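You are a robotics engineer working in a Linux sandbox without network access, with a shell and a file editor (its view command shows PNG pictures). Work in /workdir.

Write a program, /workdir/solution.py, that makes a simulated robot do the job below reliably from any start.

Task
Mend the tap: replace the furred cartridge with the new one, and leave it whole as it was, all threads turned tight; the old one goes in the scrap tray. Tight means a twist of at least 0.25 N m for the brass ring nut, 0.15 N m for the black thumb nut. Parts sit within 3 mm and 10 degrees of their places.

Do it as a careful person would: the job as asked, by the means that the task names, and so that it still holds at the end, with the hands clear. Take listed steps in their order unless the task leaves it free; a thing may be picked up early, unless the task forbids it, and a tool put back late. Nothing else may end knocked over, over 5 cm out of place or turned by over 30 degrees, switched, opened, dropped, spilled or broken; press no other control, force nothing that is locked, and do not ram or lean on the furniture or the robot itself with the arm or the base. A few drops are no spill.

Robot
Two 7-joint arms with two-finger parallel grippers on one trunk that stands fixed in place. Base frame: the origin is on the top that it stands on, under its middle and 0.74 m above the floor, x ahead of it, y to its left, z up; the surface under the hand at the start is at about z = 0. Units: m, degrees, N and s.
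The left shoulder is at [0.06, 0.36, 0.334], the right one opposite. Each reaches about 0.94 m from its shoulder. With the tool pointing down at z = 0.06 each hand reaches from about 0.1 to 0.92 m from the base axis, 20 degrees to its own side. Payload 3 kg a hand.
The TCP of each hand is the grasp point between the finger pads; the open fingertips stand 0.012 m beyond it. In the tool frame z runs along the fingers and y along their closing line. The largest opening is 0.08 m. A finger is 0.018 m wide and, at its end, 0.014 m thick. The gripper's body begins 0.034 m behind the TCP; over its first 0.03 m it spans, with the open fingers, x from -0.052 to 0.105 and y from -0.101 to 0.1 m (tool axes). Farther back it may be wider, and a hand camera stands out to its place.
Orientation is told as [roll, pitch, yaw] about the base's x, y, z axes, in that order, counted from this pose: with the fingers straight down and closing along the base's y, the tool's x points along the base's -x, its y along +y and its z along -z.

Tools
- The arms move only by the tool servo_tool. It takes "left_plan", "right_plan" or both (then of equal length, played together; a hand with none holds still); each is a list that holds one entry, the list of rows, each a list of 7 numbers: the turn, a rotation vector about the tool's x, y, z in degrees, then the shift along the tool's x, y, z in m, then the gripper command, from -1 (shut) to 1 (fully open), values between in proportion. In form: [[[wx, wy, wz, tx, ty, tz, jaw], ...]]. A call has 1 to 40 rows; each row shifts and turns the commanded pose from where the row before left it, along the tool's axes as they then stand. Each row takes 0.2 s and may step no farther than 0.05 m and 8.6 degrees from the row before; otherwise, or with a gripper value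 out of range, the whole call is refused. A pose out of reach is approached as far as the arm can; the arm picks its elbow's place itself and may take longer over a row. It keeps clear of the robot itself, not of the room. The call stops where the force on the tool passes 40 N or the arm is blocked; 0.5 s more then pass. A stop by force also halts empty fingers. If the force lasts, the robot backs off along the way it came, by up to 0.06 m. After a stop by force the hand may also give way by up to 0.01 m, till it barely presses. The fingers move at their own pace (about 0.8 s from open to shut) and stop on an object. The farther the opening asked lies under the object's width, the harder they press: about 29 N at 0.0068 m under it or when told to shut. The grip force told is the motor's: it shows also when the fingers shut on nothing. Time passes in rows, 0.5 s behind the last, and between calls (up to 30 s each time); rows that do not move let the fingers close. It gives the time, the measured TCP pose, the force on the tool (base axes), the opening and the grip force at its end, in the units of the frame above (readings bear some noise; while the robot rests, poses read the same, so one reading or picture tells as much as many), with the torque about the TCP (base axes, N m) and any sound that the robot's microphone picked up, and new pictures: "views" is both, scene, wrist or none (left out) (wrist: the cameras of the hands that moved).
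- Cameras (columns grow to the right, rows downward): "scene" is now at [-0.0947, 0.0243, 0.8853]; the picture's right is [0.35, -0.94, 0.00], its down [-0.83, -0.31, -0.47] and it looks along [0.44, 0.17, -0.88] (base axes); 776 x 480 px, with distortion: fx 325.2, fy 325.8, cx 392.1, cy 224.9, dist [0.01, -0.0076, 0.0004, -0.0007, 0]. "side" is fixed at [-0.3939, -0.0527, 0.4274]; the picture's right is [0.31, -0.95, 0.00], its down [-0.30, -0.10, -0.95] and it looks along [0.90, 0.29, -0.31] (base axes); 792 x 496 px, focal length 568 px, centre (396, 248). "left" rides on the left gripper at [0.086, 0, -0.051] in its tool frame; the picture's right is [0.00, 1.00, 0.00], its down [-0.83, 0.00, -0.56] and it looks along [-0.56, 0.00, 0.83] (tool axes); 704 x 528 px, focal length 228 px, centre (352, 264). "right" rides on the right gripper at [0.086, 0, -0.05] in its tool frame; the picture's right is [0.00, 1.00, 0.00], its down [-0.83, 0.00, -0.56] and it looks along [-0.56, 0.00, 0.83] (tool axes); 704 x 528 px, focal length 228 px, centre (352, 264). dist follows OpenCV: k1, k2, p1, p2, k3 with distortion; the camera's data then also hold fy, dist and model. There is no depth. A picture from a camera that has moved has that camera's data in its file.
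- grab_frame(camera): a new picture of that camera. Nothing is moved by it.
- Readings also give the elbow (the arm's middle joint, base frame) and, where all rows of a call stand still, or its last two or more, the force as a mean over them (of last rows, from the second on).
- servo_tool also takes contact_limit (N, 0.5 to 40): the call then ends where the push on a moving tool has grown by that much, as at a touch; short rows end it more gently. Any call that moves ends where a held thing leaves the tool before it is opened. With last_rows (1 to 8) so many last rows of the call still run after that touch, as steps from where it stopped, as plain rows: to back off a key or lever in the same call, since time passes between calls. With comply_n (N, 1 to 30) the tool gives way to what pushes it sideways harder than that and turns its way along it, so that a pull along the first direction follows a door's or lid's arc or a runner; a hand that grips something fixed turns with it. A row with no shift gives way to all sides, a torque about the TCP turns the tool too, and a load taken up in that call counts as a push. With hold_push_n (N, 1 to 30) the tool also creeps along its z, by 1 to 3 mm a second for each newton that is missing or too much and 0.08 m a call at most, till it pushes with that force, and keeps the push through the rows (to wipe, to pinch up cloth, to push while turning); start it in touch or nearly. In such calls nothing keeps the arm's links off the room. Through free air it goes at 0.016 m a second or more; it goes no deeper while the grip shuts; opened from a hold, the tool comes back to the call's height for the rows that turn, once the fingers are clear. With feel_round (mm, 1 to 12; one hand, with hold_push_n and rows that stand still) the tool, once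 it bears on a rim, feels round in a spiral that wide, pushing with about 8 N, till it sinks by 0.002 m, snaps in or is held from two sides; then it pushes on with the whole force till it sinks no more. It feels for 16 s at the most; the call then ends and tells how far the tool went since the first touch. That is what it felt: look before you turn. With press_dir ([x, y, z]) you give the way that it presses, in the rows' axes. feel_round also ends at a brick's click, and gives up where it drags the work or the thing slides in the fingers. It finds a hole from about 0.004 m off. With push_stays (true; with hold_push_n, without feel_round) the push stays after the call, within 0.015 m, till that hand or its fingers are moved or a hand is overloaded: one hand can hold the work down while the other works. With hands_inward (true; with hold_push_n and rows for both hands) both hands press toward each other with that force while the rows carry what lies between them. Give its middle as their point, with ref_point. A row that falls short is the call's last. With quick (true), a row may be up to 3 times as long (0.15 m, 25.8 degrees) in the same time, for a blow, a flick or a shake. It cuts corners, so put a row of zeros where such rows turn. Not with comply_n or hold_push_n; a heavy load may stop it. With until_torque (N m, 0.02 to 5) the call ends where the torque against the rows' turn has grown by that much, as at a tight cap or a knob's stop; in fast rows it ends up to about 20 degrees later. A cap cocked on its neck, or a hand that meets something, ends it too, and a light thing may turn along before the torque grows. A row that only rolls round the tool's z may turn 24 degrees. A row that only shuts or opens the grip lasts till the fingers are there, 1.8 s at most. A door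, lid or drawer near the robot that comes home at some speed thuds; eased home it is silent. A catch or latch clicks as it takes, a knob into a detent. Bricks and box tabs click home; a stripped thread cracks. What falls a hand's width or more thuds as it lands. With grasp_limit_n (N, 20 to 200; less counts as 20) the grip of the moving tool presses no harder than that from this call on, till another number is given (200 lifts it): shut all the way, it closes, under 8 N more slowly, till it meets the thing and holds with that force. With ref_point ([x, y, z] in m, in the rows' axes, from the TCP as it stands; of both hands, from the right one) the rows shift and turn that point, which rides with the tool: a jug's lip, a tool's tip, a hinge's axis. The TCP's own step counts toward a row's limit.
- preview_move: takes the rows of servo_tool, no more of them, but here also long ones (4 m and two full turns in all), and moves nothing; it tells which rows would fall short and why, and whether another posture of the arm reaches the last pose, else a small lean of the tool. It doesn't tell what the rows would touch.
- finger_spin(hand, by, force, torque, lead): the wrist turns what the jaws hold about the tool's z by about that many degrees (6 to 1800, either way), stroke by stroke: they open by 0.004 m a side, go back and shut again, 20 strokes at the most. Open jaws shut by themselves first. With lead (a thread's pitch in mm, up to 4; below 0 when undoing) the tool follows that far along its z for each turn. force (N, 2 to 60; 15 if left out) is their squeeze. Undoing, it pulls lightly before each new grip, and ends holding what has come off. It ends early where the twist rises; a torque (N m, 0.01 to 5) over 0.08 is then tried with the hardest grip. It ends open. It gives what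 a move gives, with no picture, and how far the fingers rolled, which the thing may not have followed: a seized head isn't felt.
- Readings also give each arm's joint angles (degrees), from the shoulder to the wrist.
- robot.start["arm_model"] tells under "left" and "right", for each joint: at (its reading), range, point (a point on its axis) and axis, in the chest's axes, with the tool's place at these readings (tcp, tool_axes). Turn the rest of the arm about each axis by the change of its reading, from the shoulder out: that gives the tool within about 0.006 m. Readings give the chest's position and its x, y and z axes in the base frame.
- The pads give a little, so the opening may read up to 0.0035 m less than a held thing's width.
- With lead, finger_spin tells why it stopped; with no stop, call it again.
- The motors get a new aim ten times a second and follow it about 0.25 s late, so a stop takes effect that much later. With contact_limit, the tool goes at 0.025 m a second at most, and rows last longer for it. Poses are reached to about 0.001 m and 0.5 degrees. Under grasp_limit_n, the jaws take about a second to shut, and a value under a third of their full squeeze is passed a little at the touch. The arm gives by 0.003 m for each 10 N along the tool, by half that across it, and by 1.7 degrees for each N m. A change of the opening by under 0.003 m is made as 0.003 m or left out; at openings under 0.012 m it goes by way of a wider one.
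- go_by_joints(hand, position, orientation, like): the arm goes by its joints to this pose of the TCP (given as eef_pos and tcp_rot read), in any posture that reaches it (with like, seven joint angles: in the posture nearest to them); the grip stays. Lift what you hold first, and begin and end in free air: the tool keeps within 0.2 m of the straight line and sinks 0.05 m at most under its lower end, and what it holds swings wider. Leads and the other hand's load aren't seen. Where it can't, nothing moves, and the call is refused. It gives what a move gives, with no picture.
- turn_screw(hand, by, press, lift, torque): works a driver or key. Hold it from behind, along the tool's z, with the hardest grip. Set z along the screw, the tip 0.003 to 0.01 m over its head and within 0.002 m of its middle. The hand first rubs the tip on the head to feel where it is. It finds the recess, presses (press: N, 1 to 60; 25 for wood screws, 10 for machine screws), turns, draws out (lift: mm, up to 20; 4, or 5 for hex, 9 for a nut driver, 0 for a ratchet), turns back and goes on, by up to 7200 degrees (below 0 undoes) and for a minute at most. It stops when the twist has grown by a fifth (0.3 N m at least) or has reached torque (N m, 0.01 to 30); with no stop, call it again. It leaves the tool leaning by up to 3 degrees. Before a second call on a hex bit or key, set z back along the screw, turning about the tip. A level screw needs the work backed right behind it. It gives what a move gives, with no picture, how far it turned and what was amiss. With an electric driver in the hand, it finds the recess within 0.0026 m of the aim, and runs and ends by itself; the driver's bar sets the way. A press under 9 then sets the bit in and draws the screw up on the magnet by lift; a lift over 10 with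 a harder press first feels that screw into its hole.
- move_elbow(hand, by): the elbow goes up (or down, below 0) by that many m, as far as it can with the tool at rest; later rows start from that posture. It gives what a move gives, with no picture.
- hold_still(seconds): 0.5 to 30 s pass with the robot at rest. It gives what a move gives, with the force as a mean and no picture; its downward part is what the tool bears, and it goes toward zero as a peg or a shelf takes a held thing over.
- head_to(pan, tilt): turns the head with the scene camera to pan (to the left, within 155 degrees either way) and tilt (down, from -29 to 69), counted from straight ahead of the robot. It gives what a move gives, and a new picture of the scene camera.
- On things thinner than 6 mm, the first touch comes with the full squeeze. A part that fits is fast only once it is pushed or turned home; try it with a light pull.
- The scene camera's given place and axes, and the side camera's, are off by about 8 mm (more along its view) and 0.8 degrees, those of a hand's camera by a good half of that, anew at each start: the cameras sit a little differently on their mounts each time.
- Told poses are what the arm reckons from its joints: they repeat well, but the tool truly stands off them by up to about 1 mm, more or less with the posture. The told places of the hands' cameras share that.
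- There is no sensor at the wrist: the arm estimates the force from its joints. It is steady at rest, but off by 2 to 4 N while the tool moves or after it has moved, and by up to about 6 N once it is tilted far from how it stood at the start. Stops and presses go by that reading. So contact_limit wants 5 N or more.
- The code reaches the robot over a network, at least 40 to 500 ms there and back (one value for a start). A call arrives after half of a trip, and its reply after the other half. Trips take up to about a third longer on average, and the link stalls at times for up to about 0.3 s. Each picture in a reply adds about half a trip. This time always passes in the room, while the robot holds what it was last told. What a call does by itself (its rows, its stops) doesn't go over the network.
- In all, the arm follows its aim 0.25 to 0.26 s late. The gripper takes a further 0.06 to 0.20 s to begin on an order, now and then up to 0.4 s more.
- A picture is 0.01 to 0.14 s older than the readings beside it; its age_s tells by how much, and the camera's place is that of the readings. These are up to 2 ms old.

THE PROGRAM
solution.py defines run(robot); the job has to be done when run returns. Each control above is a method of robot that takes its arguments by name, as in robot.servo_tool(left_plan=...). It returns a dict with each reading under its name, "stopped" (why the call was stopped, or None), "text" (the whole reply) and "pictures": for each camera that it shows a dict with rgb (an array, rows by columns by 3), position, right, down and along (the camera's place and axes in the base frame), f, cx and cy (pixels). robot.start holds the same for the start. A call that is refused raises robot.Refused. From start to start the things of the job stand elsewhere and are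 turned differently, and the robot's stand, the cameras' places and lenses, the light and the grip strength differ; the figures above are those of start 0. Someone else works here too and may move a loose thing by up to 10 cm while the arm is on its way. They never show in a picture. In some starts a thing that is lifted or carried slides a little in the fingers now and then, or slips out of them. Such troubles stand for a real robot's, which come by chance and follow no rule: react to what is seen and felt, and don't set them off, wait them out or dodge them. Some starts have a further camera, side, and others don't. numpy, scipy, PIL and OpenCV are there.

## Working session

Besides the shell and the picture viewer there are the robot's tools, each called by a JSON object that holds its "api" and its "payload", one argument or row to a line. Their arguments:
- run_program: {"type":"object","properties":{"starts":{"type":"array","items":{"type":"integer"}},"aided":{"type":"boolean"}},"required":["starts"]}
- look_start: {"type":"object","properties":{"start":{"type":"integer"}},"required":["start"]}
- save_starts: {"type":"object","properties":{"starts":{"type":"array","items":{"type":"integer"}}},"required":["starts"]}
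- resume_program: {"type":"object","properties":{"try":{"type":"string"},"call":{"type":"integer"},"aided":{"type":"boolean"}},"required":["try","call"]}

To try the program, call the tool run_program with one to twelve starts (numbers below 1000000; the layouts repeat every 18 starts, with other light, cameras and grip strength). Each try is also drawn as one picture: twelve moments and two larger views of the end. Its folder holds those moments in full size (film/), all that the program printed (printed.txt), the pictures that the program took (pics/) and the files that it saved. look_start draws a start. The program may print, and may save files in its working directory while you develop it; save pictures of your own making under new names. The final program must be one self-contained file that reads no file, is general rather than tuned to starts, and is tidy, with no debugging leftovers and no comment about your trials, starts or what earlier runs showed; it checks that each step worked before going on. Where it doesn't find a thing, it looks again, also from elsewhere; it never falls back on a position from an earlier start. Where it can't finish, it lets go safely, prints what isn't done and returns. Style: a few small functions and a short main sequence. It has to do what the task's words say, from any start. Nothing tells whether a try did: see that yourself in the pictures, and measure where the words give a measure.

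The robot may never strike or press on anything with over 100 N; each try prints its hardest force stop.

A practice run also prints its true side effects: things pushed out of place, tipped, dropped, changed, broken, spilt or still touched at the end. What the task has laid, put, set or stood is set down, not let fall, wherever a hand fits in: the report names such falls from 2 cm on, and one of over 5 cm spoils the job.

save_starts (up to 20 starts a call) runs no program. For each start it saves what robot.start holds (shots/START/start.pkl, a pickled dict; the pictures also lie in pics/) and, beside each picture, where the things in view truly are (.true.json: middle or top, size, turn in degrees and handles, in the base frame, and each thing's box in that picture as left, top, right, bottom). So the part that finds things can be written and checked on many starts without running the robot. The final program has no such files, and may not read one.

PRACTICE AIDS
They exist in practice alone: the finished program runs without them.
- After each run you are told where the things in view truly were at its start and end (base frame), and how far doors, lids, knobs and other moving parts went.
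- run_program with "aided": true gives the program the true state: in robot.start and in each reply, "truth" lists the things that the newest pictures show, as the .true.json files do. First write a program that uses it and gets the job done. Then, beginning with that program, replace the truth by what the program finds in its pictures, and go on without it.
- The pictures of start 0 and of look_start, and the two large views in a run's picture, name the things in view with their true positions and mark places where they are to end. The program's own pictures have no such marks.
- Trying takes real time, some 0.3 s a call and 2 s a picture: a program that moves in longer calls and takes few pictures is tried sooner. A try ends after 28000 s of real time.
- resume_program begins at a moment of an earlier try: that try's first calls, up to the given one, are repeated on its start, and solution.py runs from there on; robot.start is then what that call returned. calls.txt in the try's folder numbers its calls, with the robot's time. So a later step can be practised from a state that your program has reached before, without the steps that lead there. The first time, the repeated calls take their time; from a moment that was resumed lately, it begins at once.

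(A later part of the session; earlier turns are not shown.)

```bash
cd /workdir && cat src/d_arm.py
```

```text
# --------------------------------------------------------------------- arm

def lean(tool):
    return tilt(tool @ DOWN)


def hover(tool):
    """Where the straight, slow approach to a pose begins."""
    return tool @ twist((0, 0, -np.clip(0.2 - tool[2, 3], 0.035, 0.09) - lean(tool) / 1500))


def stages(way, bend, roll):
    """Joint angles along a way, so close that no joint bends and the tool doesn't roll by more between them."""
    return [way[0]] + [joints for a, b in zip(way, way[1:]) for joints in
                       np.linspace(a, b, int((abs(b - a) / ([bend] * 6 + [roll])).max()) + 2)[1:]]


def opening(width):
    return min(width + 0.022, 0.08)


class Arm:
    """One arm: its readings, its kinematics and its moves.

    grasp is the load's pose in the tool's frame; mount corrects the told pose of the hand's camera.
    """

    def __init__(self, robot, hand):
        self.robot, self.hand, self.reply = robot, hand, robot.start
        self.model = {key: np.array(value) for key, value in robot.start["arm_model"][hand].items()}
        self.chest, self.home = np.eye(4), np.eye(4)
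        self.chest[:3] = np.c_[np.transpose(robot.start["chest axes"]), robot.start["chest position"]]
        self.home[:3] = np.c_[self.model["tool_axes"].T, self.model["tcp"]]
        self.screws = np.zeros((7, 4, 4))
        self.screws[:, :3, :3] = np.cross(np.eye(3), self.model["axis"][:, None])
        self.screws[:, :3, 3] = np.cross(self.model["point"], self.model["axis"])
        self.shoulder, self.side = apply(self.chest, self.model["point"][0]), self.model["axis"][0, 2]
        self.jaw, self.mount, self.calibrated = 1.0, np.eye(4), False
        self.load = self.grasp = self.held_gap = None
        self.bearing = heading(self.pose[:3, 3] - self.shoulder)
        self.choose_parking([0.4], np.zeros((1, 3)))

    def choose_parking(self, heights, points):
        """Where the arm waits: drawn in, near the bearing that it began at, and as high as there is room."""
        for z, turn in product(heights, (0, 8, -8, 16, -16, 24, -24)):
            goal = pose((*self.shoulder[:2], z), self.bearing + turn) @ pose(0.34 * X) @ DOWN
            if (joints := self.solve(goal)) is not None and self.clearance(joints, points, 0.08) > 0.025:
                self.parking, self.points_at_rest = goal, self.points(joints)
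                return

    def read(self, name):
        return np.array(self.reply[f"{self.hand}_{name}"])

    @property
    def pose(self):
        return pose(self.read("eef_pos"), *self.read("tcp_rot")[::-1]) @ DOWN

    @property
    def gap(self):
        return float(self.read("finger_gap"))

    @property
    def parked(self):
        return apart(self.pose, self.parking) < 0.02

    @property
    def slipped(self):
        return self.load and ("left the tool" in (self.reply["stopped"] or "") or abs(self.gap - self.held_gap) > 0.004)

    def forward(self, joints):
        """The tool's pose, and each joint's place and axis."""
        angles = np.radians(joints - self.model["at"])[:, None, None]
        steps = np.eye(4) + np.sin(angles) * self.screws + (1 - np.cos(angles)) * self.screws @ self.screws
        links = np.array(list(accumulate(steps, np.matmul, initial=self.chest)))[1:]
        places, axes = [np.einsum("jik,jk->ji", links[:, :3, :3], self.model[key]) for key in ("point", "axis")]
        return links[-1] @ self.home, places + links[:, :3, 3], axes

    def refine(self, joints, goal):
        """Joint angles for a pose, found from a guess with the third joint left as it is, or None."""
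        for _ in range(14):
            tool, places, axes = self.forward(joints)
            error = np.r_[goal[:3, 3] - tool[:3, 3], turn_of(goal @ inv(tool))]
            if norm(error) < 2e-4:
                return joints
            jacobian = np.c_[np.cross(axes, tool[:3, 3] - places), axes].T * [1, 1, 0, 1, 1, 1, 1]
            step = jacobian.T @ np.linalg.solve(jacobian @ jacobian.T + 1e-4 * np.eye(6), error)
            joints = joints + np.degrees(step) / max(1, abs(step).max() / 0.4)
        return None

    def room(self, joints):
        return np.minimum(joints - self.model["range"][:, 0], self.model["range"][:, 1] - joints)

    def solve(self, goal):
        """Joint angles for a pose, with the elbow straight up and clear of the limits, or None."""
        bearing = heading(goal[:3, 3] - 0.2 * goal[:3, 2] - self.shoulder)
        roll = bearing - heading(goal[:3, 1]) + 90
        joints = self.refine(np.array([self.side * bearing, 0, 0, 140, 0, 40, self.side * roll]), goal)
        if joints is None:
            return None
        middle = self.model["range"].mean(1)
        joints = (joints - middle + 180) % 360 + middle - 180
        return joints if (self.room(joints) > [20, 10, 0, 0.5, 15, 12, 10]).all() and joints[3] > 35 else None

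    def wrist(self, joints):
        """The tool's pose, and the middles of balls of 0.07 m that cover the wrist, the forearm and the elbow."""
        tool, places, _ = self.forward(joints)
        return tool, np.array([tool[:3, 3] - 0.155 * tool[:3, 2], tool[:3, 3] - 0.23 * tool[:3, 2],
                               *np.linspace(places[5], places[3], 4)])

    def points(self, joints):
        """Points that stand for this hand, wrist and shoulder, for the other arm to keep clear of."""
        tool, balls = self.wrist(joints)
        balls = np.r_[balls, self.shoulder + np.outer((-0.07, 0, 0.07), self.forward(joints)[2][1])]
        boxes = [*BODY] + [(box + Y * self.gap / 2) * (1, side, 1) for box in FINGER for side in (1, -1)]
        hand = np.concatenate([np.stack(np.meshgrid(*np.linspace(*box, 6).T), -1).reshape(-1, 3) for box in boxes])
        spokes = Rotation.create_group("I").apply(X)
        return np.r_[apply(tool, hand), (balls[:, None] + 0.07 * spokes).reshape(-1, 3)]

    def hand_clearance(self, tool, points, gap):
        """How near the hand and its load come to the points, and the gripper's body to the table."""
        local = apply(inv(tool), points[cdist([tool[:3, 3] - 0.04 * tool[:3, 2]], points)[0] < 0.16])
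        gaps = [finger_distance(local, gap)] + [box_distance(local, *box) for box in BODY]
        if self.load:
            gaps.append(box_distance(apply(inv(self.grasp), local), self.load.low, self.load.high))
        return min(*gaps, bottom(tool, BODY_CORNERS))

    def clearance(self, joints, points, gap):
        """The same for all of the arm from the elbow on."""
        tool, balls = self.wrist(joints)
        return min(self.hand_clearance(tool, points, gap), cdist(balls, points).min() - 0.07, balls[:, 2].min() - 0.07)

    def cost(self, goal, points, gap, margin):
        """How awkward it is to come down to a pose; infinite if it is out of reach or too near the points."""
        if self.hand_clearance(goal, points, gap) < margin or (low := self.solve(goal)) is None:
            return np.inf
        high = self.solve(hover(goal))
        if high is None or any(self.clearance(joints, points, gap) < margin for joints in np.linspace(low, high, 5)):
            return np.inf
        strain = 1 - np.minimum(self.room(low), self.room(high)) / [30, 20, 1, 8, 30, 20, 60]
        return strain.clip(0).sum() + abs(high[6] - self.read("joint angles")[6]) / 400

    def call(self, tool, **options):
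        """Use a tool of the robot; tell why it stopped, if it did."""
        try:
            self.reply = getattr(self.robot, tool)(**options)
        except self.robot.Refused as refusal:
            raise Retry(f"a move was refused ({refusal})")
        if self.slipped:
            raise Retry(f"the {self.load.name} slipped")
        return self.reply["stopped"] or ""

    def follow(self, path, **options):
        """Run through the poses, one a row."""
        steps = [inv(a) @ b for a, b in zip([self.pose] + path, path)]
        rows = [[*np.degrees(turn_of(step)).tolist(), *step[:3, 3].tolist(), self.jaw] for step in steps]
        for first in range(0, len(rows), 40):
            plan = {f"{self.hand}_plan": [rows[first:first + 40]]}
            if stopped := self.call("servo_tool", views="none", **plan, **options):
                return stopped
        return ""

    def move(self, goal, step=0.012, **options):
        start = self.pose
        rows = int(max(apart(start, goal) / step, turned(start, goal) / 6)) + 1
        return self.follow([between(start, goal, (k + 1) / rows) for k in range(rows)], **options)

    def settle(self, goal, within=0.0005):
        """Go straight to a pose, in a few goes if need be."""
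        for _ in range(4):
            if apart(self.pose, goal) < within and turned(self.pose, goal) < 1200 * within:
                return
            if stopped := self.move(goal):
                raise Retry(f"the {self.hand} hand was stopped ({stopped})")
        if apart(self.pose, goal) > 0.004:
            raise Retry(f"the {self.hand} hand fell short")

    def creep(self, goal, force=7):
        """Go slowly toward a pose till something is touched; tell how far short it ended."""
        for _ in range(2):
            self.move(goal, step=0.005, contact_limit=force)
            if apart(self.pose, goal) < 0.005:
                break
        return apart(self.pose, goal)

    def jaws(self, gap):
        self.jaw = float(np.clip(gap / 0.04 - 1, -1, 1))
        self.follow([self.pose])

    def close_on(self, goal, width):
        """From over a pose, come down to it and shut the jaws on something of that width."""
        if self.creep(goal) > 0.004:
            raise Retry("the fingers met something on the way down")
        self.settle(goal)
        self.jaws(0)
        if abs(self.gap - width) > 0.004:
            raise Retry("the jaws did not get what they were to take")

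    def hold(self, part, grasp):
        self.load, self.grasp, self.held_gap, self.jaw, part.pose = part, grasp, self.gap, -1.0, None

    def withdraw(self):
        self.jaws(opening(self.gap))
        self.move(hover(self.pose))

    def let_go(self):
        self.load.pose, self.load = self.pose @ self.grasp, None
        self.withdraw()

    def in_free_air(self, joints, points):
        tool = self.forward(joints)[0]
        lowest = bottom(tool @ self.grasp, self.load.corners) if self.load else tool[2, 3]
        return lowest > 0.05 and self.clearance(joints, points, self.gap) > 0.02

    def route(self, goal, points):
        """The lowest and straightest clear way to over a pose, as joint angles to pass, or None."""
        now = self.read("joint angles")
        for detour, height in product((0, -0.07, 0.07, -0.14, 0.14), np.arange(0.1, 0.5, 0.025)):
            first, last = [raised(end, max(0, height - end[2, 3])) for end in (self.pose, goal)]
            way = [self.refine(now, first), self.solve(last)]
            if way[0] is None or self.room(way[0]).min() < -3:
                way[0] = now
            if detour and way[1] is not None:
                halfway = self.forward(np.mean(way, axis=0))[0]
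                outward = pose(yaw=heading(halfway[:3, 3] - self.shoulder))[:3, 0]
                way.insert(1, self.solve(twist(detour * outward) @ halfway))
            if all(joints is not None for joints in way) and all(self.in_free_air(joints, points) for joints in stages(way, 4, 10)):
                return way
        return None

    def travel(self, goal, points):
        """Rise, go across by the joints in short stages, and come down to a pose."""
        if apart(self.pose, goal) < 0.015 and turned(self.pose, goal) < 16:
            return self.settle(goal, 0.0015)
        if (way := self.route(goal, points)) is None:
            raise Retry("there is no free way for the hand")
        if (rise := self.forward(way[0])[0][2, 3] - self.pose[2, 3]) > 0.005:
            self.move(raised(self.pose, rise))
        for angles in stages(way, 60, 360)[1:]:
            tool = self.forward(angles)[0]
            orientation = Rotation.from_matrix((tool @ DOWN)[:3, :3]).as_euler("xyz", degrees=True)
            if stopped := self.call("go_by_joints", hand=self.hand, position=tool[:3, 3].tolist(),
                                    orientation=orientation.tolist(), like=angles.tolist()):
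                raise Retry(f"the {self.hand} hand was stopped ({stopped})")
        self.settle(goal, 0.0015)
```

```bash
cd /workdir && cat src/e_find.py
```

```text
# ----------------------------------------------------------------- finding

HIGH = 0.34   # a hand at this height is over everything on the table


class Lookout:
    """Moves the hands about the table, one at a time, and finds things with their cameras."""

    def __init__(self, robot):
        self.robot, self.arms = robot, [Arm(robot, hand) for hand in ("left", "right")]
        self.scene = Scene([arm.shoulder for arm in self.arms])
        self.arm = self.worker = None

    def other(self, arm):
        return self.arms[arm is self.arms[0]]

    def obstacles(self, arm, *without):
        """What an arm has to keep clear of while the other is parked."""
        return np.r_[self.scene.obstacles(*without), self.other(arm).points_at_rest]

    def in_the_way(self):
        """What the working arm has to keep clear of now."""
        other = self.other(self.arm)
        return np.r_[self.scene.obstacles(), other.points(other.read("joint angles"))]

    def go(self, goal):
        self.arm.travel(goal, self.in_the_way())

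    def use(self, arm):
        """Park the other arm, and work with this one from now on."""
        self.arm = self.other(arm)
        if not self.arm.parked:
            self.go(self.arm.parking)
        self.arm = arm
        if not arm.calibrated:
            self.calibrate()

    def look(self):
        arm = self.arm
        screens = [(arm, gripper(arm.gap), arm.pose)]
        if arm.load:
            screens.append((arm.load, arm.load.solids, arm.pose @ arm.grasp))
        picture = self.robot.grab_frame(camera=arm.hand)["pictures"][arm.hand]
        return View(picture, self.scene.things, arm.mount, screens)

    def look_around(self, at, height):
        """Views of a point from three sides, from as near over it and as near that height as the arm can."""
        arm, views, points = self.arm, [], self.in_the_way()
        stations = np.concatenate([grid(at, 0.24, 0.04) + z * Z for z in height + np.arange(-0.12, 0.2, 0.04) if z > 0.11])
        stations = stations[norm((stations - (*at[:2], height)) * (1, 1, 0.5), axis=1).argsort()]
        for roll in (-80, 45, 170)[::1 if arm.read("joint angles")[6] > -45 else -1]:
            for goal in (pose(station, heading(station - arm.shoulder) + arm.side * roll) @ DOWN for station in stations):
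                joints = arm.solve(goal)
                if joints is not None and arm.in_free_air(joints, points) and arm.route(goal, points):
                    self.go(goal)
                    views.append(self.look())
                    break
        return views

    def guess(self, thing, views, middle, radius, step):
        """Rough poses of a thing near a point. A part may be on the table, in the tray or caught on the tap's stem."""
        scene, places, patches = self.scene, grid(middle, radius, step), []
        places = places[scene.from_edge(places) > -0.02]
        if thing in scene.parts:
            places[:, 2] = scene.floor(places)
            by_tray = (abs(apply(inv(scene.tray.pose), places)[:, :2]) < scene.tray.high[:2] + 0.01).all(1)
            patches, places = list(coloured_patches(thing, views, places[by_tray])), places[~by_tray]
            if norm(middle[:2] - scene.tap.pose[:2, 3]) < radius + 0.02:
                patches.append(scene.tap.pose[:3, 3] + np.outer(np.arange(thing.seat, 0.165, 0.002), Z))
        return guesses(thing, views, chain(patches, coloured_patches(thing, views, places)), step, thing.rests)

    def recognise(self, thing, views, middle, radius):
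        """The likeliest pose of a thing near a point, if it is sure enough, or None."""
        found = self.guess(thing, views, middle, radius, thing.size / 20)
        starts = [where for way in (0, 1, 2) for where in [where for where in found if round(tilt(where) / 90) == way][:6]]
        if thing in self.scene.parts:
            starts += [self.scene.settled(thing, fit(thing, start, views, FREE)) for start in starts]
        where, share = likeliest(thing, starts, views, FLAT)
        return self.scene.tidied(thing, where) if share > thing.sure else None

    def head_views(self):
        yield [View(self.robot.start["pictures"]["scene"], self.scene.things)]
        yield [View(self.robot.start["pictures"][arm.hand], self.scene.things) for arm in self.arms]
        for pan in (35, 0, -35):
            yield [View(self.robot.head_to(pan=pan, tilt=60)["pictures"]["scene"], self.scene.things)]

    def survey(self):
        """Find the tap, choose the arm that works on it, and find all else on the table."""
        scene = self.scene
        whole = scene.whole_tap(scene.parts[:3])
        found = (self.recognise(whole, views, np.array([0.4, 0]), 0.65) for views in self.head_views())
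        where = next((where for where in found if where is not None), None)
        if where is None:
            raise GiveUp("the tap is not to be seen")
        scene.place_tap(where, scene.parts[:5])
        self.worker = min(self.arms, key=lambda arm: norm(where[:3, 3] - arm.shoulder))
        self.use(self.worker)
        for arm in self.arms:
            arm.choose_parking((0.62, 0.56, 0.5), scene.obstacles())
        self.use(self.worker)
        self.find_missing(where[:3, 3])

    def find_missing(self, near):
        for thing in [self.scene.tray] + self.scene.parts:
            if thing.pose is None:
                self.search(thing, near)

    def find_leaflet(self, views, near):
        for views in chain([views], self.head_views()):
            self.scene.leaflet.pose = self.recognise(self.scene.leaflet, views, near, 0.6)
            if self.scene.leaflet.pose is not None:
                return
        raise GiveUp("the leaflet, which the hands must keep clear of, is not to be seen")

    def calibrate(self):
        """Correct the camera's told place by the tap, seen from all sides. The worker also maps the table."""
        arm, scene = self.arm, self.scene
        stack, at = scene.stack(), scene.tap.pose[:3, 3]
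        whole, views = scene.whole_tap(stack), []
        for height in (HIGH, 0.21):
            views += self.look_around(at, height)
            if scene.leaflet.pose is None:
                self.find_leaflet(views, at)
        step = whole.size / 40
        patches = coloured_patches(whole, views, grid(at, 0.05, step))
        starts = guesses(whole, views, patches, step, [pose(yaw=heading(scene.tap.pose[:3, 0]))])
        where = fit(whole, (starts + [scene.tap.pose])[0], views, FLAT, (0.003, 0.003, 0.005) + (0.005,) * 3,
                    reaches=(20, 16, 12, 8, 6, 4, 3, 2, 2))
        if evidence(whole, where, views)[1] < whole.sure:
            raise Retry("the tap is not seen well enough")
        arm.mount, arm.calibrated = inv(views[0].told) @ views[0].pose, True
        if arm is self.worker:
            scene.place_tap(where, stack)
            points = grid(at, 0.8, 0.02)
            scene.map_table(points, np.any([view.sees(points) & (view.shows("table", points, 2) > 0.3) for view in views], 0))

    def confirm(self, thing):
        """Take one picture; if the thing is about where it should be, set its pose right."""
        leeway = ON_STEM if self.scene.on_tap(thing.pose) else FLAT
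        where, share = measure(thing, thing.pose, [self.look()], leeway)
        thing.pose = self.scene.tidied(thing, where) if share > thing.sure else None
        return thing.pose is not None

    def inspect(self, thing, at):
        """Look closely at a place; tell whether the thing lies there, in whatever way."""
        thing.pose = None
        views = self.look_around(at, at[2] + max(0.12, thing.high[2] + 0.07))
        thing.pose = self.recognise(thing, views, at, 0.02 + thing.size / 2)
        return thing.pose is not None

    def search(self, thing, near):
        """Look for a thing from high up, first around a point and then from other places."""
        thing.pose = None
        others = [spot for spot in grid(near, 0.6, 0.2) if cdist([spot], self.scene.table).min() < 0.05]
        for station in [near] + sorted(others, key=lambda spot: norm(spot - near))[1:]:
            if not self.arm.load:
                self.use(self.worker if norm(station - self.worker.shoulder) < 0.85 else self.other(self.worker))
            views = self.look_around(station, HIGH)
            starts = self.guess(thing, views, station, 0.4, thing.size / 12)
            leads = [fit(thing, start, views, FLAT, reaches=(5, 3, 2, 2)) for start in distinct(starts, thing.size / 8)[:20]]
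            for lead in distinct(sorted(leads, key=lambda lead: -evidence(thing, lead, views)[0]), thing.size / 2)[:3]:
                if self.inspect(thing, lead[:3, 3]):
                    return
        raise GiveUp(f"the {thing.name} is not to be found")

    def find(self, thing, near):
        if not self.inspect(thing, near):
            self.search(thing, near)

    def check_on(self, thing):
        """Make sure where a thing is that should be under the hand; tell whether it was there."""
        expected = thing.pose
        if not self.confirm(thing):
            self.find(thing, expected[:3, 3])
        return apart(thing.pose, expected) < 0.01 and turned(thing.pose, expected) < 15

    def check_grasp(self):
        """Look whether the load has slid in the fingers, and note how it sits then. One picture tells little along its view."""
        arm, view = self.arm, self.look()
        expected = arm.pose @ arm.grasp
        where, share = measure(arm.load, expected, [view], IN_HAND, axes=arm.pose)
        ray = expected[:3, 3] - view.pose[:3, 3]
        if tilt(inv(expected) @ where) > 4:
            arm.grasp = inv(arm.pose) @ where
            raise Retry(f"the {arm.load.name} turned in the fingers")
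        if norm(np.cross(where[:3, 3] - expected[:3, 3], ray / norm(ray))) > 0.0018:
            arm.grasp = inv(arm.pose) @ twist((where - expected)[:3, 3]) @ expected
```

```bash
cd /workdir && sed -n 1,420p src/f_job.py
```

```text
# ---------------------------------------------------------------- handling

LEANS = np.array([pose(pitch=pitch) @ DOWN for pitch in TILTS])
PALM = 0.1245   # the lowest the TCP can be on the tap's axis with the palm clear of the stem


def unrest(part, where):
    """How badly a part is set down in a pose: best so that it ends upright, else square on its side or its head."""
    steady = 0.85 * np.degrees(np.arctan2(part.high[1], part.high[2] / 2))
    return tilt(where) if tilt(where) < steady else 90 + abs((tilt(where) + 45) % 90 - 45) + tilt(where) / 20


def landings(part, grasp):
    """The tool poses that set a part down on the base frame's origin, the most upright first."""
    load, tips, body = [(LEANS[:, 2, :3] @ points.T).min(1) for points in (apply(grasp, part.corners), FINGERTIPS, BODY_CORNERS)]
    low = np.minimum(load, tips - 0.001)
    tools = LEANS.copy()
    tools[:, :3, 3] = np.c_[-(LEANS[:, :2, :3] @ part.middle(grasp)), -low]
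    return sorted(tools[body - low > 0.006], key=lambda tool: unrest(part, tool @ grasp))


class Handler(Lookout):
    """Takes parts up however they lie, and sets them down upright."""

    def square_grip(self, part, where):
        """The worker's best pose to take a part for mounting, if it stood there, or None."""
        scene, arm, gap = self.scene, self.worker, opening(part.width)
        around_tap = self.obstacles(arm, part, scene.tap, *scene.stack())
        points = around_tap if scene.on_tap(where) else self.obstacles(arm, part)
        grips = part.square_grips() if tilt(where) < 1 else []
        costs = [arm.cost(where @ grip, points, gap, 0.004) for grip in grips]
        if part.sides:
            costs = [cost + arm.cost(scene.seat(part) @ grip, around_tap, gap, 0.004) + 0.3 * bool(k)
                     for k, (cost, grip) in enumerate(zip(costs, grips))]
        return where @ grips[np.argmin(costs)] if min(costs, default=np.inf) < np.inf else None

    def spots(self, arm, part, upright):
        """Free places for an arm in the worker's easy reach. Best are those with room, near the tap, away from its spout."""
        scene, places = self.scene, self.scene.table
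        reach, own_reach = [norm(places[:, :2] - hand.shoulder[:2], axis=1) for hand in (self.worker, arm)]
        free, roomy = [KDTree(scene.obstacles(*without)[:, :2]).query(places[:, :2])[0] for without in ([part], scene.parts)]
        offsets = apply(inv(scene.tap.pose), places)
        merit = (6 * np.minimum(roomy, scene.from_edge(places)).clip(max=0.13) - norm(offsets, axis=1)
                 + 20 * free.clip(max=0.05 + part.high.max() if upright else 0.12)
                 - 0.3 * (offsets[:, 0] / norm(offsets, axis=1).clip(0.01)).clip(0))
        usable = (places[:, 0] > 0.18) & (np.minimum(reach, own_reach) > 0.36) & (reach < 0.72) & (own_reach < 0.78)
        best = places[usable][np.argsort(-merit[usable])]
        return best[np.sort(np.unique((best / 0.05).round(), axis=0, return_index=True)[1])][:15]

    def placing(self, arm, part, grasp, places=None):
        """The tool pose that sets a part down best, on one of the places or else on a free spot, or None."""
        points, free = self.obstacles(arm, part), places is None
        for tool in landings(part, grasp)[::2]:
            upright = tilt(tool @ grasp) < 1
            for place in self.spots(arm, part, upright) if free else places:
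                goals = [pose(place, yaw) @ tool for yaw in YAWS]
                # What is left lying is taken up best from the side.
                outward = (place - self.worker.shoulder) * (1, 1, 0)
                costs = [arm.cost(goal, points, opening(part.width), 0.005) + 2 * abs(outward @ (goal @ grasp)[:3, 2])
                         for goal in goals]
                for k in np.argsort(costs)[:3]:
                    if costs[k] < 2.5 and not (free and upright and self.square_grip(part, goals[k] @ grasp) is None):
                        if not arm.load or arm.route(hover(goals[k]), points):
                            return goals[k]
        return None

    def any_grip(self, part, places):
        """The arm, tool pose and width that take a part so that it can be set down best, or None."""
        points, options = {arm: self.obstacles(arm, part) for arm in self.arms}, []
        for goal, width in part.grips():
            room = self.worker.hand_clearance(goal, points[self.worker], opening(width))
            grasp = inv(goal) @ part.pose
            if room > 0.001 and (tools := landings(part, grasp)):
                # A part on its head is passed from hand to hand, so its main handle should stay free.
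                wrong_handle = (width == part.width) == (tilt(part.pose) > 150)
                drawback = unrest(part, tools[0] @ grasp) / 15 + lean(goal) / 30 + 2 * wrong_handle - 300 * min(room, 0.007)
                options += [(drawback + 2 * (arm is not self.worker), arm, goal, width) for arm in self.arms]
        costed = ((drawback + arm.cost(goal, points[arm], opening(width), 0.001), arm, goal, width)
                  for drawback, arm, goal, width in sorted(options, key=lambda option: option[0]))
        for _, arm, goal, width in sorted(islice((option for option in costed if option[0] < np.inf), 12), key=lambda option: option[0]):
            if self.placing(arm, part, inv(goal) @ part.pose, places) is not None:
                return arm, goal, width
        return None

    def take(self, part, places=None):
        """Pick a part up: squarely and with the worker if that can be done."""
        goal, before = self.square_grip(part, part.pose), part.pose
        grip = self.any_grip(part, places) if goal is None else (self.worker, goal, part.width)
        if grip is None:
            self.make_room(part)
            raise Retry(f"there was no room to take the {part.name}")
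        arm, goal, width = grip
        self.use(arm)
        arm.jaws(opening(width))
        self.go(hover(goal))
        if not self.check_on(part):
            raise Retry(f"the {part.name} is not where it was")
        grasp = inv(goal) @ before
        goal, on_tap = part.pose @ inv(grasp), self.scene.on_tap(part.pose)
        goal = raised(goal, max(0, PALM - goal[2, 3]) * on_tap)
        self.use(arm)
        self.go(hover(goal))
        arm.close_on(goal, width)
        if on_tap and part.pitch and part.pose[2, 3] < part.seat + part.bears + 0.004:
            self.spin(part, -1)
        arm.hold(part, grasp)
        if arm.move(hover(arm.pose), step=0.008):
            raise Retry(f"the {part.name} does not come up")

    def spin(self, part, way):
        """Turn a nut till it is tight (way 1) or off (way -1). Between turns the open hand is set back on the axis."""
        arm, foot, axis = self.arm, part.pose[2, 3], self.scene.tap.pose[:2, 3]
        for turn in range(8):
            if turn or norm(arm.pose[:2, 3] - axis) > 0.002:
                arm.jaws(part.width + 0.012)
                height = max(foot + part.hold, PALM + part.pitch * (way > 0))
                arm.settle(pose((*axis, height), heading(arm.pose[:3, 1]) - 90) @ DOWN)
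            stopped = arm.call("finger_spin", hand=arm.hand, by=360 * way, lead=1000 * part.pitch * way,
                               force=20, torque=part.torque if way > 0 else 1.0)
            arm.jaw = min(arm.gap / 0.04 - 1, 1.0)
            if ("torque asked" if way > 0 else "come off") in stopped:
                return
            if "hold nothing" in stopped:
                break
            foot = np.clip(foot - way * part.pitch, part.seat, part.seat + part.bears)
        raise Retry(f"the {part.name} does not turn as it should")

    def bring(self, places=None):
        """Carry the load to over where it is to be set down; tell that tool pose."""
        goal = self.placing(self.arm, self.arm.load, self.arm.grasp, places)
        if goal is None:
            raise GiveUp(f"there is no place for the {self.arm.load.name}")
        self.go(hover(goal))
        return goal

    def put(self, places=None):
        part = self.arm.load
        self.arm.creep(self.bring(places) @ twist(0.003 * Z))
        self.arm.let_go()
        if tilt(part.pose) < 3 and part is not self.scene.new:
            self.check_on(part)
        else:
            self.find(part, part.middle(part.pose))

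    def meeting(self):
        """Where to hold the load out, and how the other hand then takes it from its top; or None."""
        giver, taker, points = self.arm, self.other(self.arm), self.scene.obstacles()
        part, gap = giver.load, opening(giver.load.width)
        grips = [grip for grip in part.square_grips() if part.sides or abs((giver.grasp @ grip)[1, 1]) < 0.1]
        for z, x, y, spin in product(np.arange(0.15, 0.45, 0.05), (0.4, 0.3, 0.5), (0, 0.15, -0.15), range(0, 360, 45)):
            where = pose((x, y, z), roll=90 * np.sign(giver.shoulder[1])) @ pose(yaw=spin)
            offer = where @ inv(giver.grasp)
            if giver.cost(offer, points, giver.gap, 0.04) < 1.5:
                hand = giver.points(giver.solve(offer))
                for goal in (where @ grip for grip in grips):
                    if max(taker.cost(goal, points, gap, 0.04), taker.cost(goal, hand, gap, 0.003)) < 1.5:
                        return offer, inv(goal) @ where
        return None

    def hand_over(self, offer, grasp):
        giver, taker, part = self.arm, self.other(self.arm), self.arm.load
        self.go(offer)
        self.arm, goal = taker, giver.pose @ giver.grasp @ inv(grasp)
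        taker.jaws(opening(part.width))
        self.go(hover(goal))
        taker.close_on(goal, part.width)
        taker.hold(part, grasp)
        giver.load = None
        giver.withdraw()
        self.use(taker)

    def ways_out(self, part):
        """The shifts that slide a part to where there is more room, the best first. On its side, it is tipped on to its foot."""
        body, points = apply(part.pose, part.points), self.scene.obstacles(part)
        others, tall = KDTree(points), KDTree(points[points[:, 2] > 0.035, :2])
        ways = [length * pose(yaw=heading(part.pose[:3, 2]) + yaw)[:3, 0] for yaw in YAWS for length in (0.025, 0.05, 0.08)]
        ways = [way for way in ways if self.scene.from_edge(body + way).min() > 0.03
                and others.query(np.concatenate([body + way * share for share in (0.3, 0.65, 1)]) + 0.005 * Z)[0].min() > 0.004]
        tipping = 0.1 * part.pose[:3, 2] * (part.high[2] < 0.05)
        return sorted(ways, key=lambda way: tipping @ way / norm(way) - min(tall.query((body.mean(0) + way)[:2])[0], 0.12))

    def touches(self, part):
        """The poses in which shut fingers bear on a part's top, the most upright first."""
        body = apply(part.pose, part.points)
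        top = body[body[:, 2] > body[:, 2].max() - 0.002]
        for lean_to, yaw, aside in product(LEANS, YAWS, (0, 0.7, -0.7)):
            tool = pose(yaw=yaw) @ lean_to
            tips, ahead = apply(tool, FINGERTIPS), pose(yaw=yaw)[:3, 0]
            point = top.mean(0) + aside * ahead * np.ptp(top @ ahead) / 2
            yield twist(point - tips[tips[:, 2].argmin()]) @ tool

    def drag(self, part):
        """Press on a part with shut fingers and draw it away; tell whether there was room for that."""
        points, ways = {arm: self.obstacles(arm, part) for arm in self.arms}, self.ways_out(part)
        starts = ((arm, tool) for tool in self.touches(part) for arm in (self.worker, self.other(self.worker))
                  if arm.cost(tool, points[arm], 0, 0.002) < np.inf)
        for way, (arm, start) in product(ways, islice(starts, 30)):
            if all(arm.cost(twist(way * share) @ start, points[arm], 0, 0.002) < np.inf for share in (0.5, 1)):
                self.use(arm)
                arm.jaws(0)
                self.go(hover(start))
                arm.creep(start)
                path = [twist(way * share) @ arm.pose for share in np.linspace(-0.4, 1, 35).clip(0)]
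                arm.follow(path, hold_push_n=6, press_dir=(-start[2, :3]).tolist())
                arm.move(hover(raised(arm.pose, 0.005)))
                arm.jaws(0.08)
                self.find(part, part.middle(part.pose) + way)
                return True
        return False

    def make_room(self, part):
        """Draw a part out of a tight place, or else take away a part that stands near it."""
        scene = self.scene
        if bottom(part.pose, part.corners) < 0.07 and np.ptp(part.corners @ part.pose[2, :3]) < 0.07 and self.drag(part):
            return
        loose = [other for other in scene.parts if other is not part and not scene.on_tap(other.pose) and not scene.in_tray(other)]
        for other in sorted(loose, key=lambda other: apart(other.pose, part.pose)):
            if apart(other.pose, part.pose) < 0.2 and self.any_grip(other, None):
                self.take(other)
                return self.put()
        part.pose = None

    def relay(self, part):
        """Bring a part a step nearer to standing upright on a free spot."""
        if part is self.scene.lever and 60 < tilt(part.pose) < 120 and self.drag(part):
            return
        on_head = tilt(part.pose) > 150
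        if on_head and not self.other(self.worker).calibrated:
            self.use(self.other(self.worker))
        self.take(part)
        if on_head and (meeting := self.meeting()):
            self.hand_over(*meeting)
        self.put()

    def after_slip(self, arm):
        """Keep hold of a slipped part only if it is still in the fingers and would fall far."""
        part, arm.load = arm.load, None
        arm.follow([arm.pose] * 10)
        where = arm.pose @ arm.grasp
        if arm.gap > 0.004 and bottom(where, part.corners) > (0.16 if self.scene.on_tap(where) else 0.03):
            arm.hold(part, arm.grasp)

    def recover(self):
        """After a mishap: free the hands, set down what is still held, and find what is lost."""
        if self.scene.table is None:
            return
        near = (max(self.arms, key=lambda arm: (bool(arm.load), arm is self.arm))).pose[:3, 3]
        for arm in self.arms:
            if arm.slipped:
                self.after_slip(arm)
            if not arm.load and not arm.parked:
                arm.withdraw()
        for arm in self.arms:
            if part := arm.load:
                arm.move(hover(arm.pose), step=0.008)
                self.use(arm)
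                self.put()
                self.inspect(part, part.pose[:3, 3])
        self.find_missing(near)


# --------------------------------------------------------------------- job

class Fitter(Handler):
    """The steps of the job. Each goes by how things stand, so it can be begun again after a mishap."""

    def make_ready(self, part, may_stay_on_tap):
        """See that a part stands where the worker can take it squarely."""
        for _ in range(6):
            if self.square_grip(part, part.pose) is not None and (may_stay_on_tap or not self.scene.on_tap(part.pose)):
                return
            self.relay(part)
        raise GiveUp(f"the {part.name} can't be stood upright")

    def take_off(self, part):
        self.make_ready(part, may_stay_on_tap=False)

    def scrap(self, part):
        tray = self.scene.tray
        if self.scene.in_tray(part) and self.any_grip(part, [apply(tray.pose, 0.004 * Z)]) is None:
            return
        self.take(part, [apply(tray.pose, 0.004 * Z)])
        self.bring([apply(tray.pose, 0.004 * Z)])
        self.check_on(tray)
        self.put([apply(tray.pose, 0.004 * Z)])
        if not self.scene.in_tray(part):
            raise Retry(f"the {part.name} is not in the tray")

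    def insert(self, goal):
        """Lower the load on to the tap; where it is held up, feel for the way in."""
        arm, bearing, at = self.arm, goal[2, 3] + self.arm.load.bears, goal
        arm.settle(hover(goal), 0.0015)
        for _ in range(4):
            arm.creep(twist((*(at - goal)[:2, 3], bearing - 0.003 - goal[2, 3])) @ goal)
            if arm.pose[2, 3] < bearing + 0.002:
                return
            arm.follow([arm.pose] * 4, hold_push_n=8, feel_round=3)
            at = arm.pose
        if arm.pose[2, 3] > bearing + 0.005:
            raise Retry(f"the {arm.load.name} does not go on")

    def fit_on(self, part):
        scene, arm, seat = self.scene, self.worker, self.scene.seat(part)
        self.make_ready(part, may_stay_on_tap=True)
        self.take(part)
        points = self.obstacles(arm, scene.tap, *scene.stack())
        seats = [seat @ pose(yaw=yaw) for yaw in ([0] if part.sides else YAWS)]
        seated = min(seats, key=lambda seated: arm.cost(seated @ inv(arm.grasp), points, arm.gap, 0.004))
        self.go(hover(seated @ inv(arm.grasp)))
        self.check_grasp()
        self.insert(seated @ inv(arm.grasp))
        if part.pitch:
            part.pose, arm.load = raised(seat, part.bears), None
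            self.spin(part, 1)
        else:
            arm.creep(raised(arm.pose, -0.006), part.push)
        part.pose, arm.load = seat, None
        arm.withdraw()
        self.check_on(part)
        if apart(part.pose, seat) > 0.004 or part.pose[2, 3] > part.seat + 0.002 or turned(part.pose, seat) > 8:
            raise Retry(f"the {part.name} is not on its seat")

    def attempt(self, step, *arguments):
        for attempt in range(12):
            try:
                if attempt:
                    self.recover()
                return step(*arguments)
            except Retry as trouble:
                print(f"Trying again: {trouble}.")
        raise GiveUp("too much went wrong")

    def stand_clear(self):
        """Lower what is still held till it touches, let go, and lift the hands away."""
        for arm in self.arms:
            with suppress(Retry):
                if arm.load:
                    arm.creep(raised(arm.pose, -bottom(arm.pose @ arm.grasp, arm.load.corners)))
            with suppress(Retry):
                arm.load = None
                if not arm.parked:
                    arm.withdraw()
                    arm.move(raised(arm.pose, max(0, HIGH - arm.pose[2, 3])))


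def run(robot):
    fitter = Fitter(robot)
    scene = fitter.scene
    outer = [scene.knob, scene.lever, scene.cover, scene.ring]
    steps = ([(fitter.take_off, part) for part in outer] + [(fitter.scrap, scene.old)]
             + [(fitter.fit_on, part) for part in [scene.new] + outer[::-1]])
    try:
        fitter.attempt(fitter.survey)
        while steps:
            fitter.attempt(*steps[0])
            steps.pop(0)
        print("The tap is mended.")
    except GiveUp as reason:
        left = ", ".join(f"{step.__name__.replace('_', ' ')} the {part.name}" for step, part in steps)
        print(f"Stopped: {reason}. Not done: {left}.")
    fitter.stand_clear()
```

```bash
cd /workdir && cat dev/hook.py && echo ------- && cat dev/droptest.py && echo ------ && cat dev/v.py && echo ------ && cat /tmp/L.sh
```

```text
# ---- development log (not part of the final program)
import json as _json, sys as _sys, time as _time, pickle as _pickle, builtins as _b
_LOG = open('log.txt', 'w'); _STATE = {'n': 0, 'truth': {}, 'depth': 0, 't': 0}
_NAMES = {'cartridge': 'new cartridge', 'mixer scrap': 'scrap tray'}
def _log(*a): _b.print('%5.0f' % _STATE['t'], ' ' * _STATE['depth'], *a, file=_LOG, flush=True)
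def print(*a): _b.print('%.0f' % _STATE['t'], *a, flush=True); _log('!!!', *a)
def _fmt(v):
    if isinstance(v, Thing): return v.name + ('' if v.pose is None else '@' + _fmt(v.pose))
    if isinstance(v, Arm): return v.hand
    if isinstance(v, np.ndarray) and v.shape == (4, 4):
        t = tilt(v); t = 180 - t if t > 90 and _STATE.get('tool') else t
        return '(%.1f %.1f %.1f y%.0f t%.0f)' % (*v[:3, 3] * 1000, heading(v[:3, 0]), t)
    if isinstance(v, np.ndarray) and v.shape == (3,): return str((v * 1000).round().astype(int).tolist())
    if isinstance(v, (list, tuple)): return '[%s]' % ' '.join(map(_fmt, v)) if len(v) < 4 else '[%d]' % len(v)
    if isinstance(v, float): return '%.4g' % v
    return type(v).__name__ if isinstance(v, View) else getattr(v, '__name__', str(v))
def _truth(thing):
    t = _STATE['truth'].get(getattr(thing, 'name', None))
    return '' if not t else 'TRUE %s z%s y%s t%s' % (t.get('centre') or t.get('top'), t.get('foot_top_z'), t.get('yaw'), t.get('tilt'))
def _trace(cls, name):
    f = getattr(cls, name)
    def g(self, *a, **k):
        if name not in ('confirm', 'recognise', 'check_grasp'): _log(name, *map(_fmt, a))
        _STATE['depth'] += 1; c = _time.process_time()
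        try: r = f(self, *a, **k)
        finally: _STATE['depth'] -= 1
        if name in ('confirm', 'recognise', 'any_grip', 'meeting', 'calibrate', 'placing'):
            _log('=', name, _fmt(a[0]) if a else _fmt(self.arm.mount), '' if name == 'confirm' else _fmt(r), 'share %.2f' % _STATE.get('share', 0), _truth(a[0]) if a else '', 'cpu %.1f' % (_time.process_time() - c))
        return r
    g.__name__ = name; setattr(cls, name, g)
for _n in 'survey calibrate search inspect confirm recognise take put relay drag make_room find any_grip meeting hand_over recover take_off scrap fit_on insert spin'.split(): _trace(Fitter, _n)
_likeliest = likeliest
def likeliest(*a, **k):
    r = _likeliest(*a, **k); _STATE['share'], _STATE['fit'] = r[1], r[0]; return r
_grasp = Fitter.check_grasp
def _check(self):
    e = self.arm.pose @ self.arm.grasp
    try: _grasp(self)
    finally: _log('= grasp', (inv(self.arm.pose)[:3, :3] @ (_STATE['fit'] - e)[:3, 3] * 1000).round(1), 'tilt %.1f turn %.1f share %.2f' % (tilt(inv(e) @ _STATE['fit']), turned(e, _STATE['fit']), _STATE['share']), _fmt(e), _truth(self.arm.load))
Fitter.check_grasp = _check
_call = Arm.call
def _logged(self, tool, **o):
    try: return _call(self, tool, **o)
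    finally:
        r = self.reply; _STATE['t'] = r['t']; _STATE['tool'] = True
        heard = [l for l in r['text'].split('\n') if l.startswith(('heard', 'fingers rolled'))]
        kind = 'joints' if tool == 'go_by_joints' else 'spin' if tool == 'finger_spin' else 'feel' if 'feel_round' in o else 'creep' if 'contact_limit' in o else 'rows'
        _log('.', self.hand[0], kind, _fmt(self.pose), 'gap %.1f' % (1000 * self.gap), 'F', r[self.hand + '_contact_force'], 'q', self.read('joint angles').round().astype(int).tolist(), ('like %s' % np.round(o['like']).astype(int).tolist()) if 'like' in o else '', (r['stopped'] or '')[:90], heard or '')
        _STATE['tool'] = False
Arm.call = _logged
_look = Fitter.look
def _looked(self):
    grab = self.robot.grab_frame; got = {}
    class R:
        def grab_frame(_, **k): got.update(grab(**k)); return got
    robot, self.robot = self.robot, R()
    try: view = _look(self)
    finally: self.robot = robot
    pic = got['pictures'][self.arm.hand]; _STATE['n'] += 1; name = 'v%03d' % _STATE['n']
    _STATE['truth'].update({_NAMES.get(t['name'], t['name']): t for t in got.get('truth', [])})
    cv2.imwrite(name + '.png', pic['rgb'][:, :, ::-1])
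    _json.dump({**{k: np.asarray(v).tolist() for k, v in pic.items() if k != 'rgb'}, 'tool': self.arm.pose.tolist(), 'gap': self.arm.gap, 'truth': got.get('truth', []), 'mount': self.arm.mount.tolist(), 'hand': self.arm.hand,
                'scene': [None if t.pose is None else t.pose.tolist() for t in self.scene.things], 'load': self.arm.load and self.arm.load.name, 'grasp': self.arm.grasp.tolist() if self.arm.load else None}, open(name + '.json', 'w'))
    _log('look', name); return view
Fitter.look = _looked
-------


# ---- practice: let parts fall, then let the program put them right
def run(robot):
    f = Fitter(robot); s = f.scene; rng = np.random.default_rng(int(robot.start['pictures']['scene']['rgb'].sum()))
    def drop(p, near):
        f.make_ready(p, False); f.take(p); arm = f.arm; points = f.in_the_way()
        for _ in range(200):
            at = s.tap.pose[:3, 3] + pose(yaw=rng.uniform(0, 360))[:3, 0] * (rng.uniform(0.04, 0.1) if near else rng.uniform(0.17, 0.25))
            goal = pose(at + (0.19 if near else 0.11) * Z, rng.uniform(0, 360), rng.uniform(0, 20) if near else rng.uniform(65, 85)) @ DOWN
            if not near and (cdist([at], s.table).min() > .02 or s.from_edge(at[None])[0] < .2): continue
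            if (q := arm.solve(goal)) is not None and arm.in_free_air(q, points) and arm.route(goal, points): break
        f.go(goal); arm.load = None; arm.jaws(0.08)
    def mend(p):
        if p.pose is None: f.recover()
        f.take_off(p)
    try:
        f.attempt(f.survey)
        for p, near in ((s.knob, 0), (s.knob, 1), (s.lever, 1), (s.lever, 0), (s.cover, 1), (s.cover, 0), (s.new, 0), (s.ring, 0), (s.ring, 1)):
            f.attempt(f.take_off, p)
            if p is s.knob and not near or p is s.lever and near:
                f.attempt(f.drag, p)
            f.attempt(drop, p, near); print('DROPPED', p.name)
            f.attempt(mend, p); print('RIGHTED', _fmt(p), _truth(p))
    except GiveUp as why: print('GAVE UP', why)
    f.stand_clear()
------
"""Offline helpers on top of the production modules."""
import sys,glob,json,pickle,time,os
for f in ('a_geometry','b_things','c_sight'): exec(compile(open(f'/workdir/src/{f}.py').read(),f,'exec'))
NAMES={'cartridge':'new cartridge'}
CENTRE={'new cartridge':(0,-.0015,0),'furred cartridge':(0,-.0015,0),'mixer lever':(.0305,0,0)}
def true_pose(t):
    n=NAMES.get(t['name'],t['name']); return pose((*t['centre'][:2],max(0,t['foot_top_z'][0])),t['yaw'])@twist(-np.array(CENTRE.get(n,(0,0,0))))
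def load(f):
    f=f[:-4] if f.endswith('.png') else f
    d=json.load(open(f+'.json')); d['rgb']=cv2.imread(f+'.png')[:,:,::-1].copy(); d['file']=f; return d
def start(n):
    s=pickle.load(open(f'/workdir/shots/{n}/start.pkl','rb')); T={}
    for c in s['pictures']:
        for t in json.load(open(f'/workdir/shots/{n}/pics/000_{c}.true.json'))['things']: T[NAMES.get(t['name'],t['name'])]=t
    T['scrap tray']=dict(T['mixer scrap'],name='scrap tray',centre=T['mixer scrap']['top'],foot_top_z=[0,.03]); return s,T
def err(a,b):
    d=inv(b)@a; return (np.r_[a[:3,3]-b[:3,3]]*1000).round(1).tolist(), np.degrees(turn_of(d)).round(1).tolist()
def draw(view,items,sc=3,box=None,pad=12):
    im=cv2.resize((np.exp(view.shades)-12).clip(0,255).astype(np.uint8)[:,:,::-1],None,fx=sc,fy=sc,interpolation=cv2.INTER_CUBIC); allp=[]
    for k,(thing,T) in enumerate(items):
        uv=view.project(view.outline(thing,T)[0]); allp.append(uv)
        for u in uv: cv2.circle(im,tuple(np.round(((u+0.5)*sc-0.5)*16).astype(int)),13,[(0,255,0),(255,255,0),(0,255,255)][k%3],-1,cv2.LINE_AA,4)
    if box is None:
        uv=np.concatenate(allp); box=[*np.maximum(uv.min(0)-pad,0),*(uv.max(0)+pad)] if len(uv) else (0,0,50,50)
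    x0,y0,x1,y1=[int(v*sc) for v in box]
    return im[y0:y1,x0:x1]
def sheet(ims,cols,out='/tmp/a.png'):
    h=max(i.shape[0] for i in ims);w=max(i.shape[1] for i in ims)
    ims=[cv2.copyMakeBorder(i,0,h-i.shape[0],0,w-i.shape[1],0) for i in ims]
    while len(ims)%cols: ims.append(ims[0]*0)
    cv2.imwrite(out,np.vstack([np.hstack(ims[i:i+cols]) for i in range(0,len(ims),cols)]))
SH=[np.array([.06,.36,.334]),np.array([.06,-.36,.334])]
def hand_view(d,mount,S=None,load=None):
    return View(d,S.things if S else [],mount,[(None,gripper(d['gap']),np.array(d['tool']))])
def show(m): return (m[:3,3]*1000).round(1).tolist(), np.degrees(turn_of(m)).round(2).tolist()
def replay(run,*ns):
    """Scene and views as the program had them."""
    S=Scene(SH); vs=[]
    for n in ns:
        d=load(f'/workdir/runs/{run}/v{n:03d}')
        if not vs:
            for t,p in zip([t for t in S.things if len(d['scene'])==len(S.things) or t is not S.wall],d['scene']): t.pose=None if p is None else np.array(p)
        v=hand_view(d,np.array(d['mount']),S); v.d=d; vs.append(v)
        if d['load']: p=[p for p in S.parts if p.name==d['load']][0]; v.screens.append((p,p.solids,np.array(d['tool'])@np.array(d['grasp'])))
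    return S,vs
def P(v): return None if v is None else '(%.1f %.1f %.1f y%.0f t%.0f)' % (*v[:3, 3] * 1000, heading(v[:3, 0]), tilt(v))
------
L () 
{ 
    grep -v '^ *[0-9]* *\. \|look v\|  any_grip\|  take \|  find\|  relay\|recover$' runs/020_start$1/log.txt | awk -v a=$2 -v b=$3 '$1>=a && $1<=b' | sed 's/black thumb nut/knob/g; s/mixer lever/lever/g; s/ cpu.*//; s/  */ /g' | cut -c1-170
}
M () 
{ 
    grep -v 'look v' runs/020_start$1/log.txt | awk -v a=$2 -v b=$3 '$1>=a && $1<=b' | sed 's/black thumb nut/knob/g; s/mixer lever/lever/g; s/ cpu.*//; s/  */ /g; s/ TRUE.*//; s/, /,/g' | cut -c1-190
}
```

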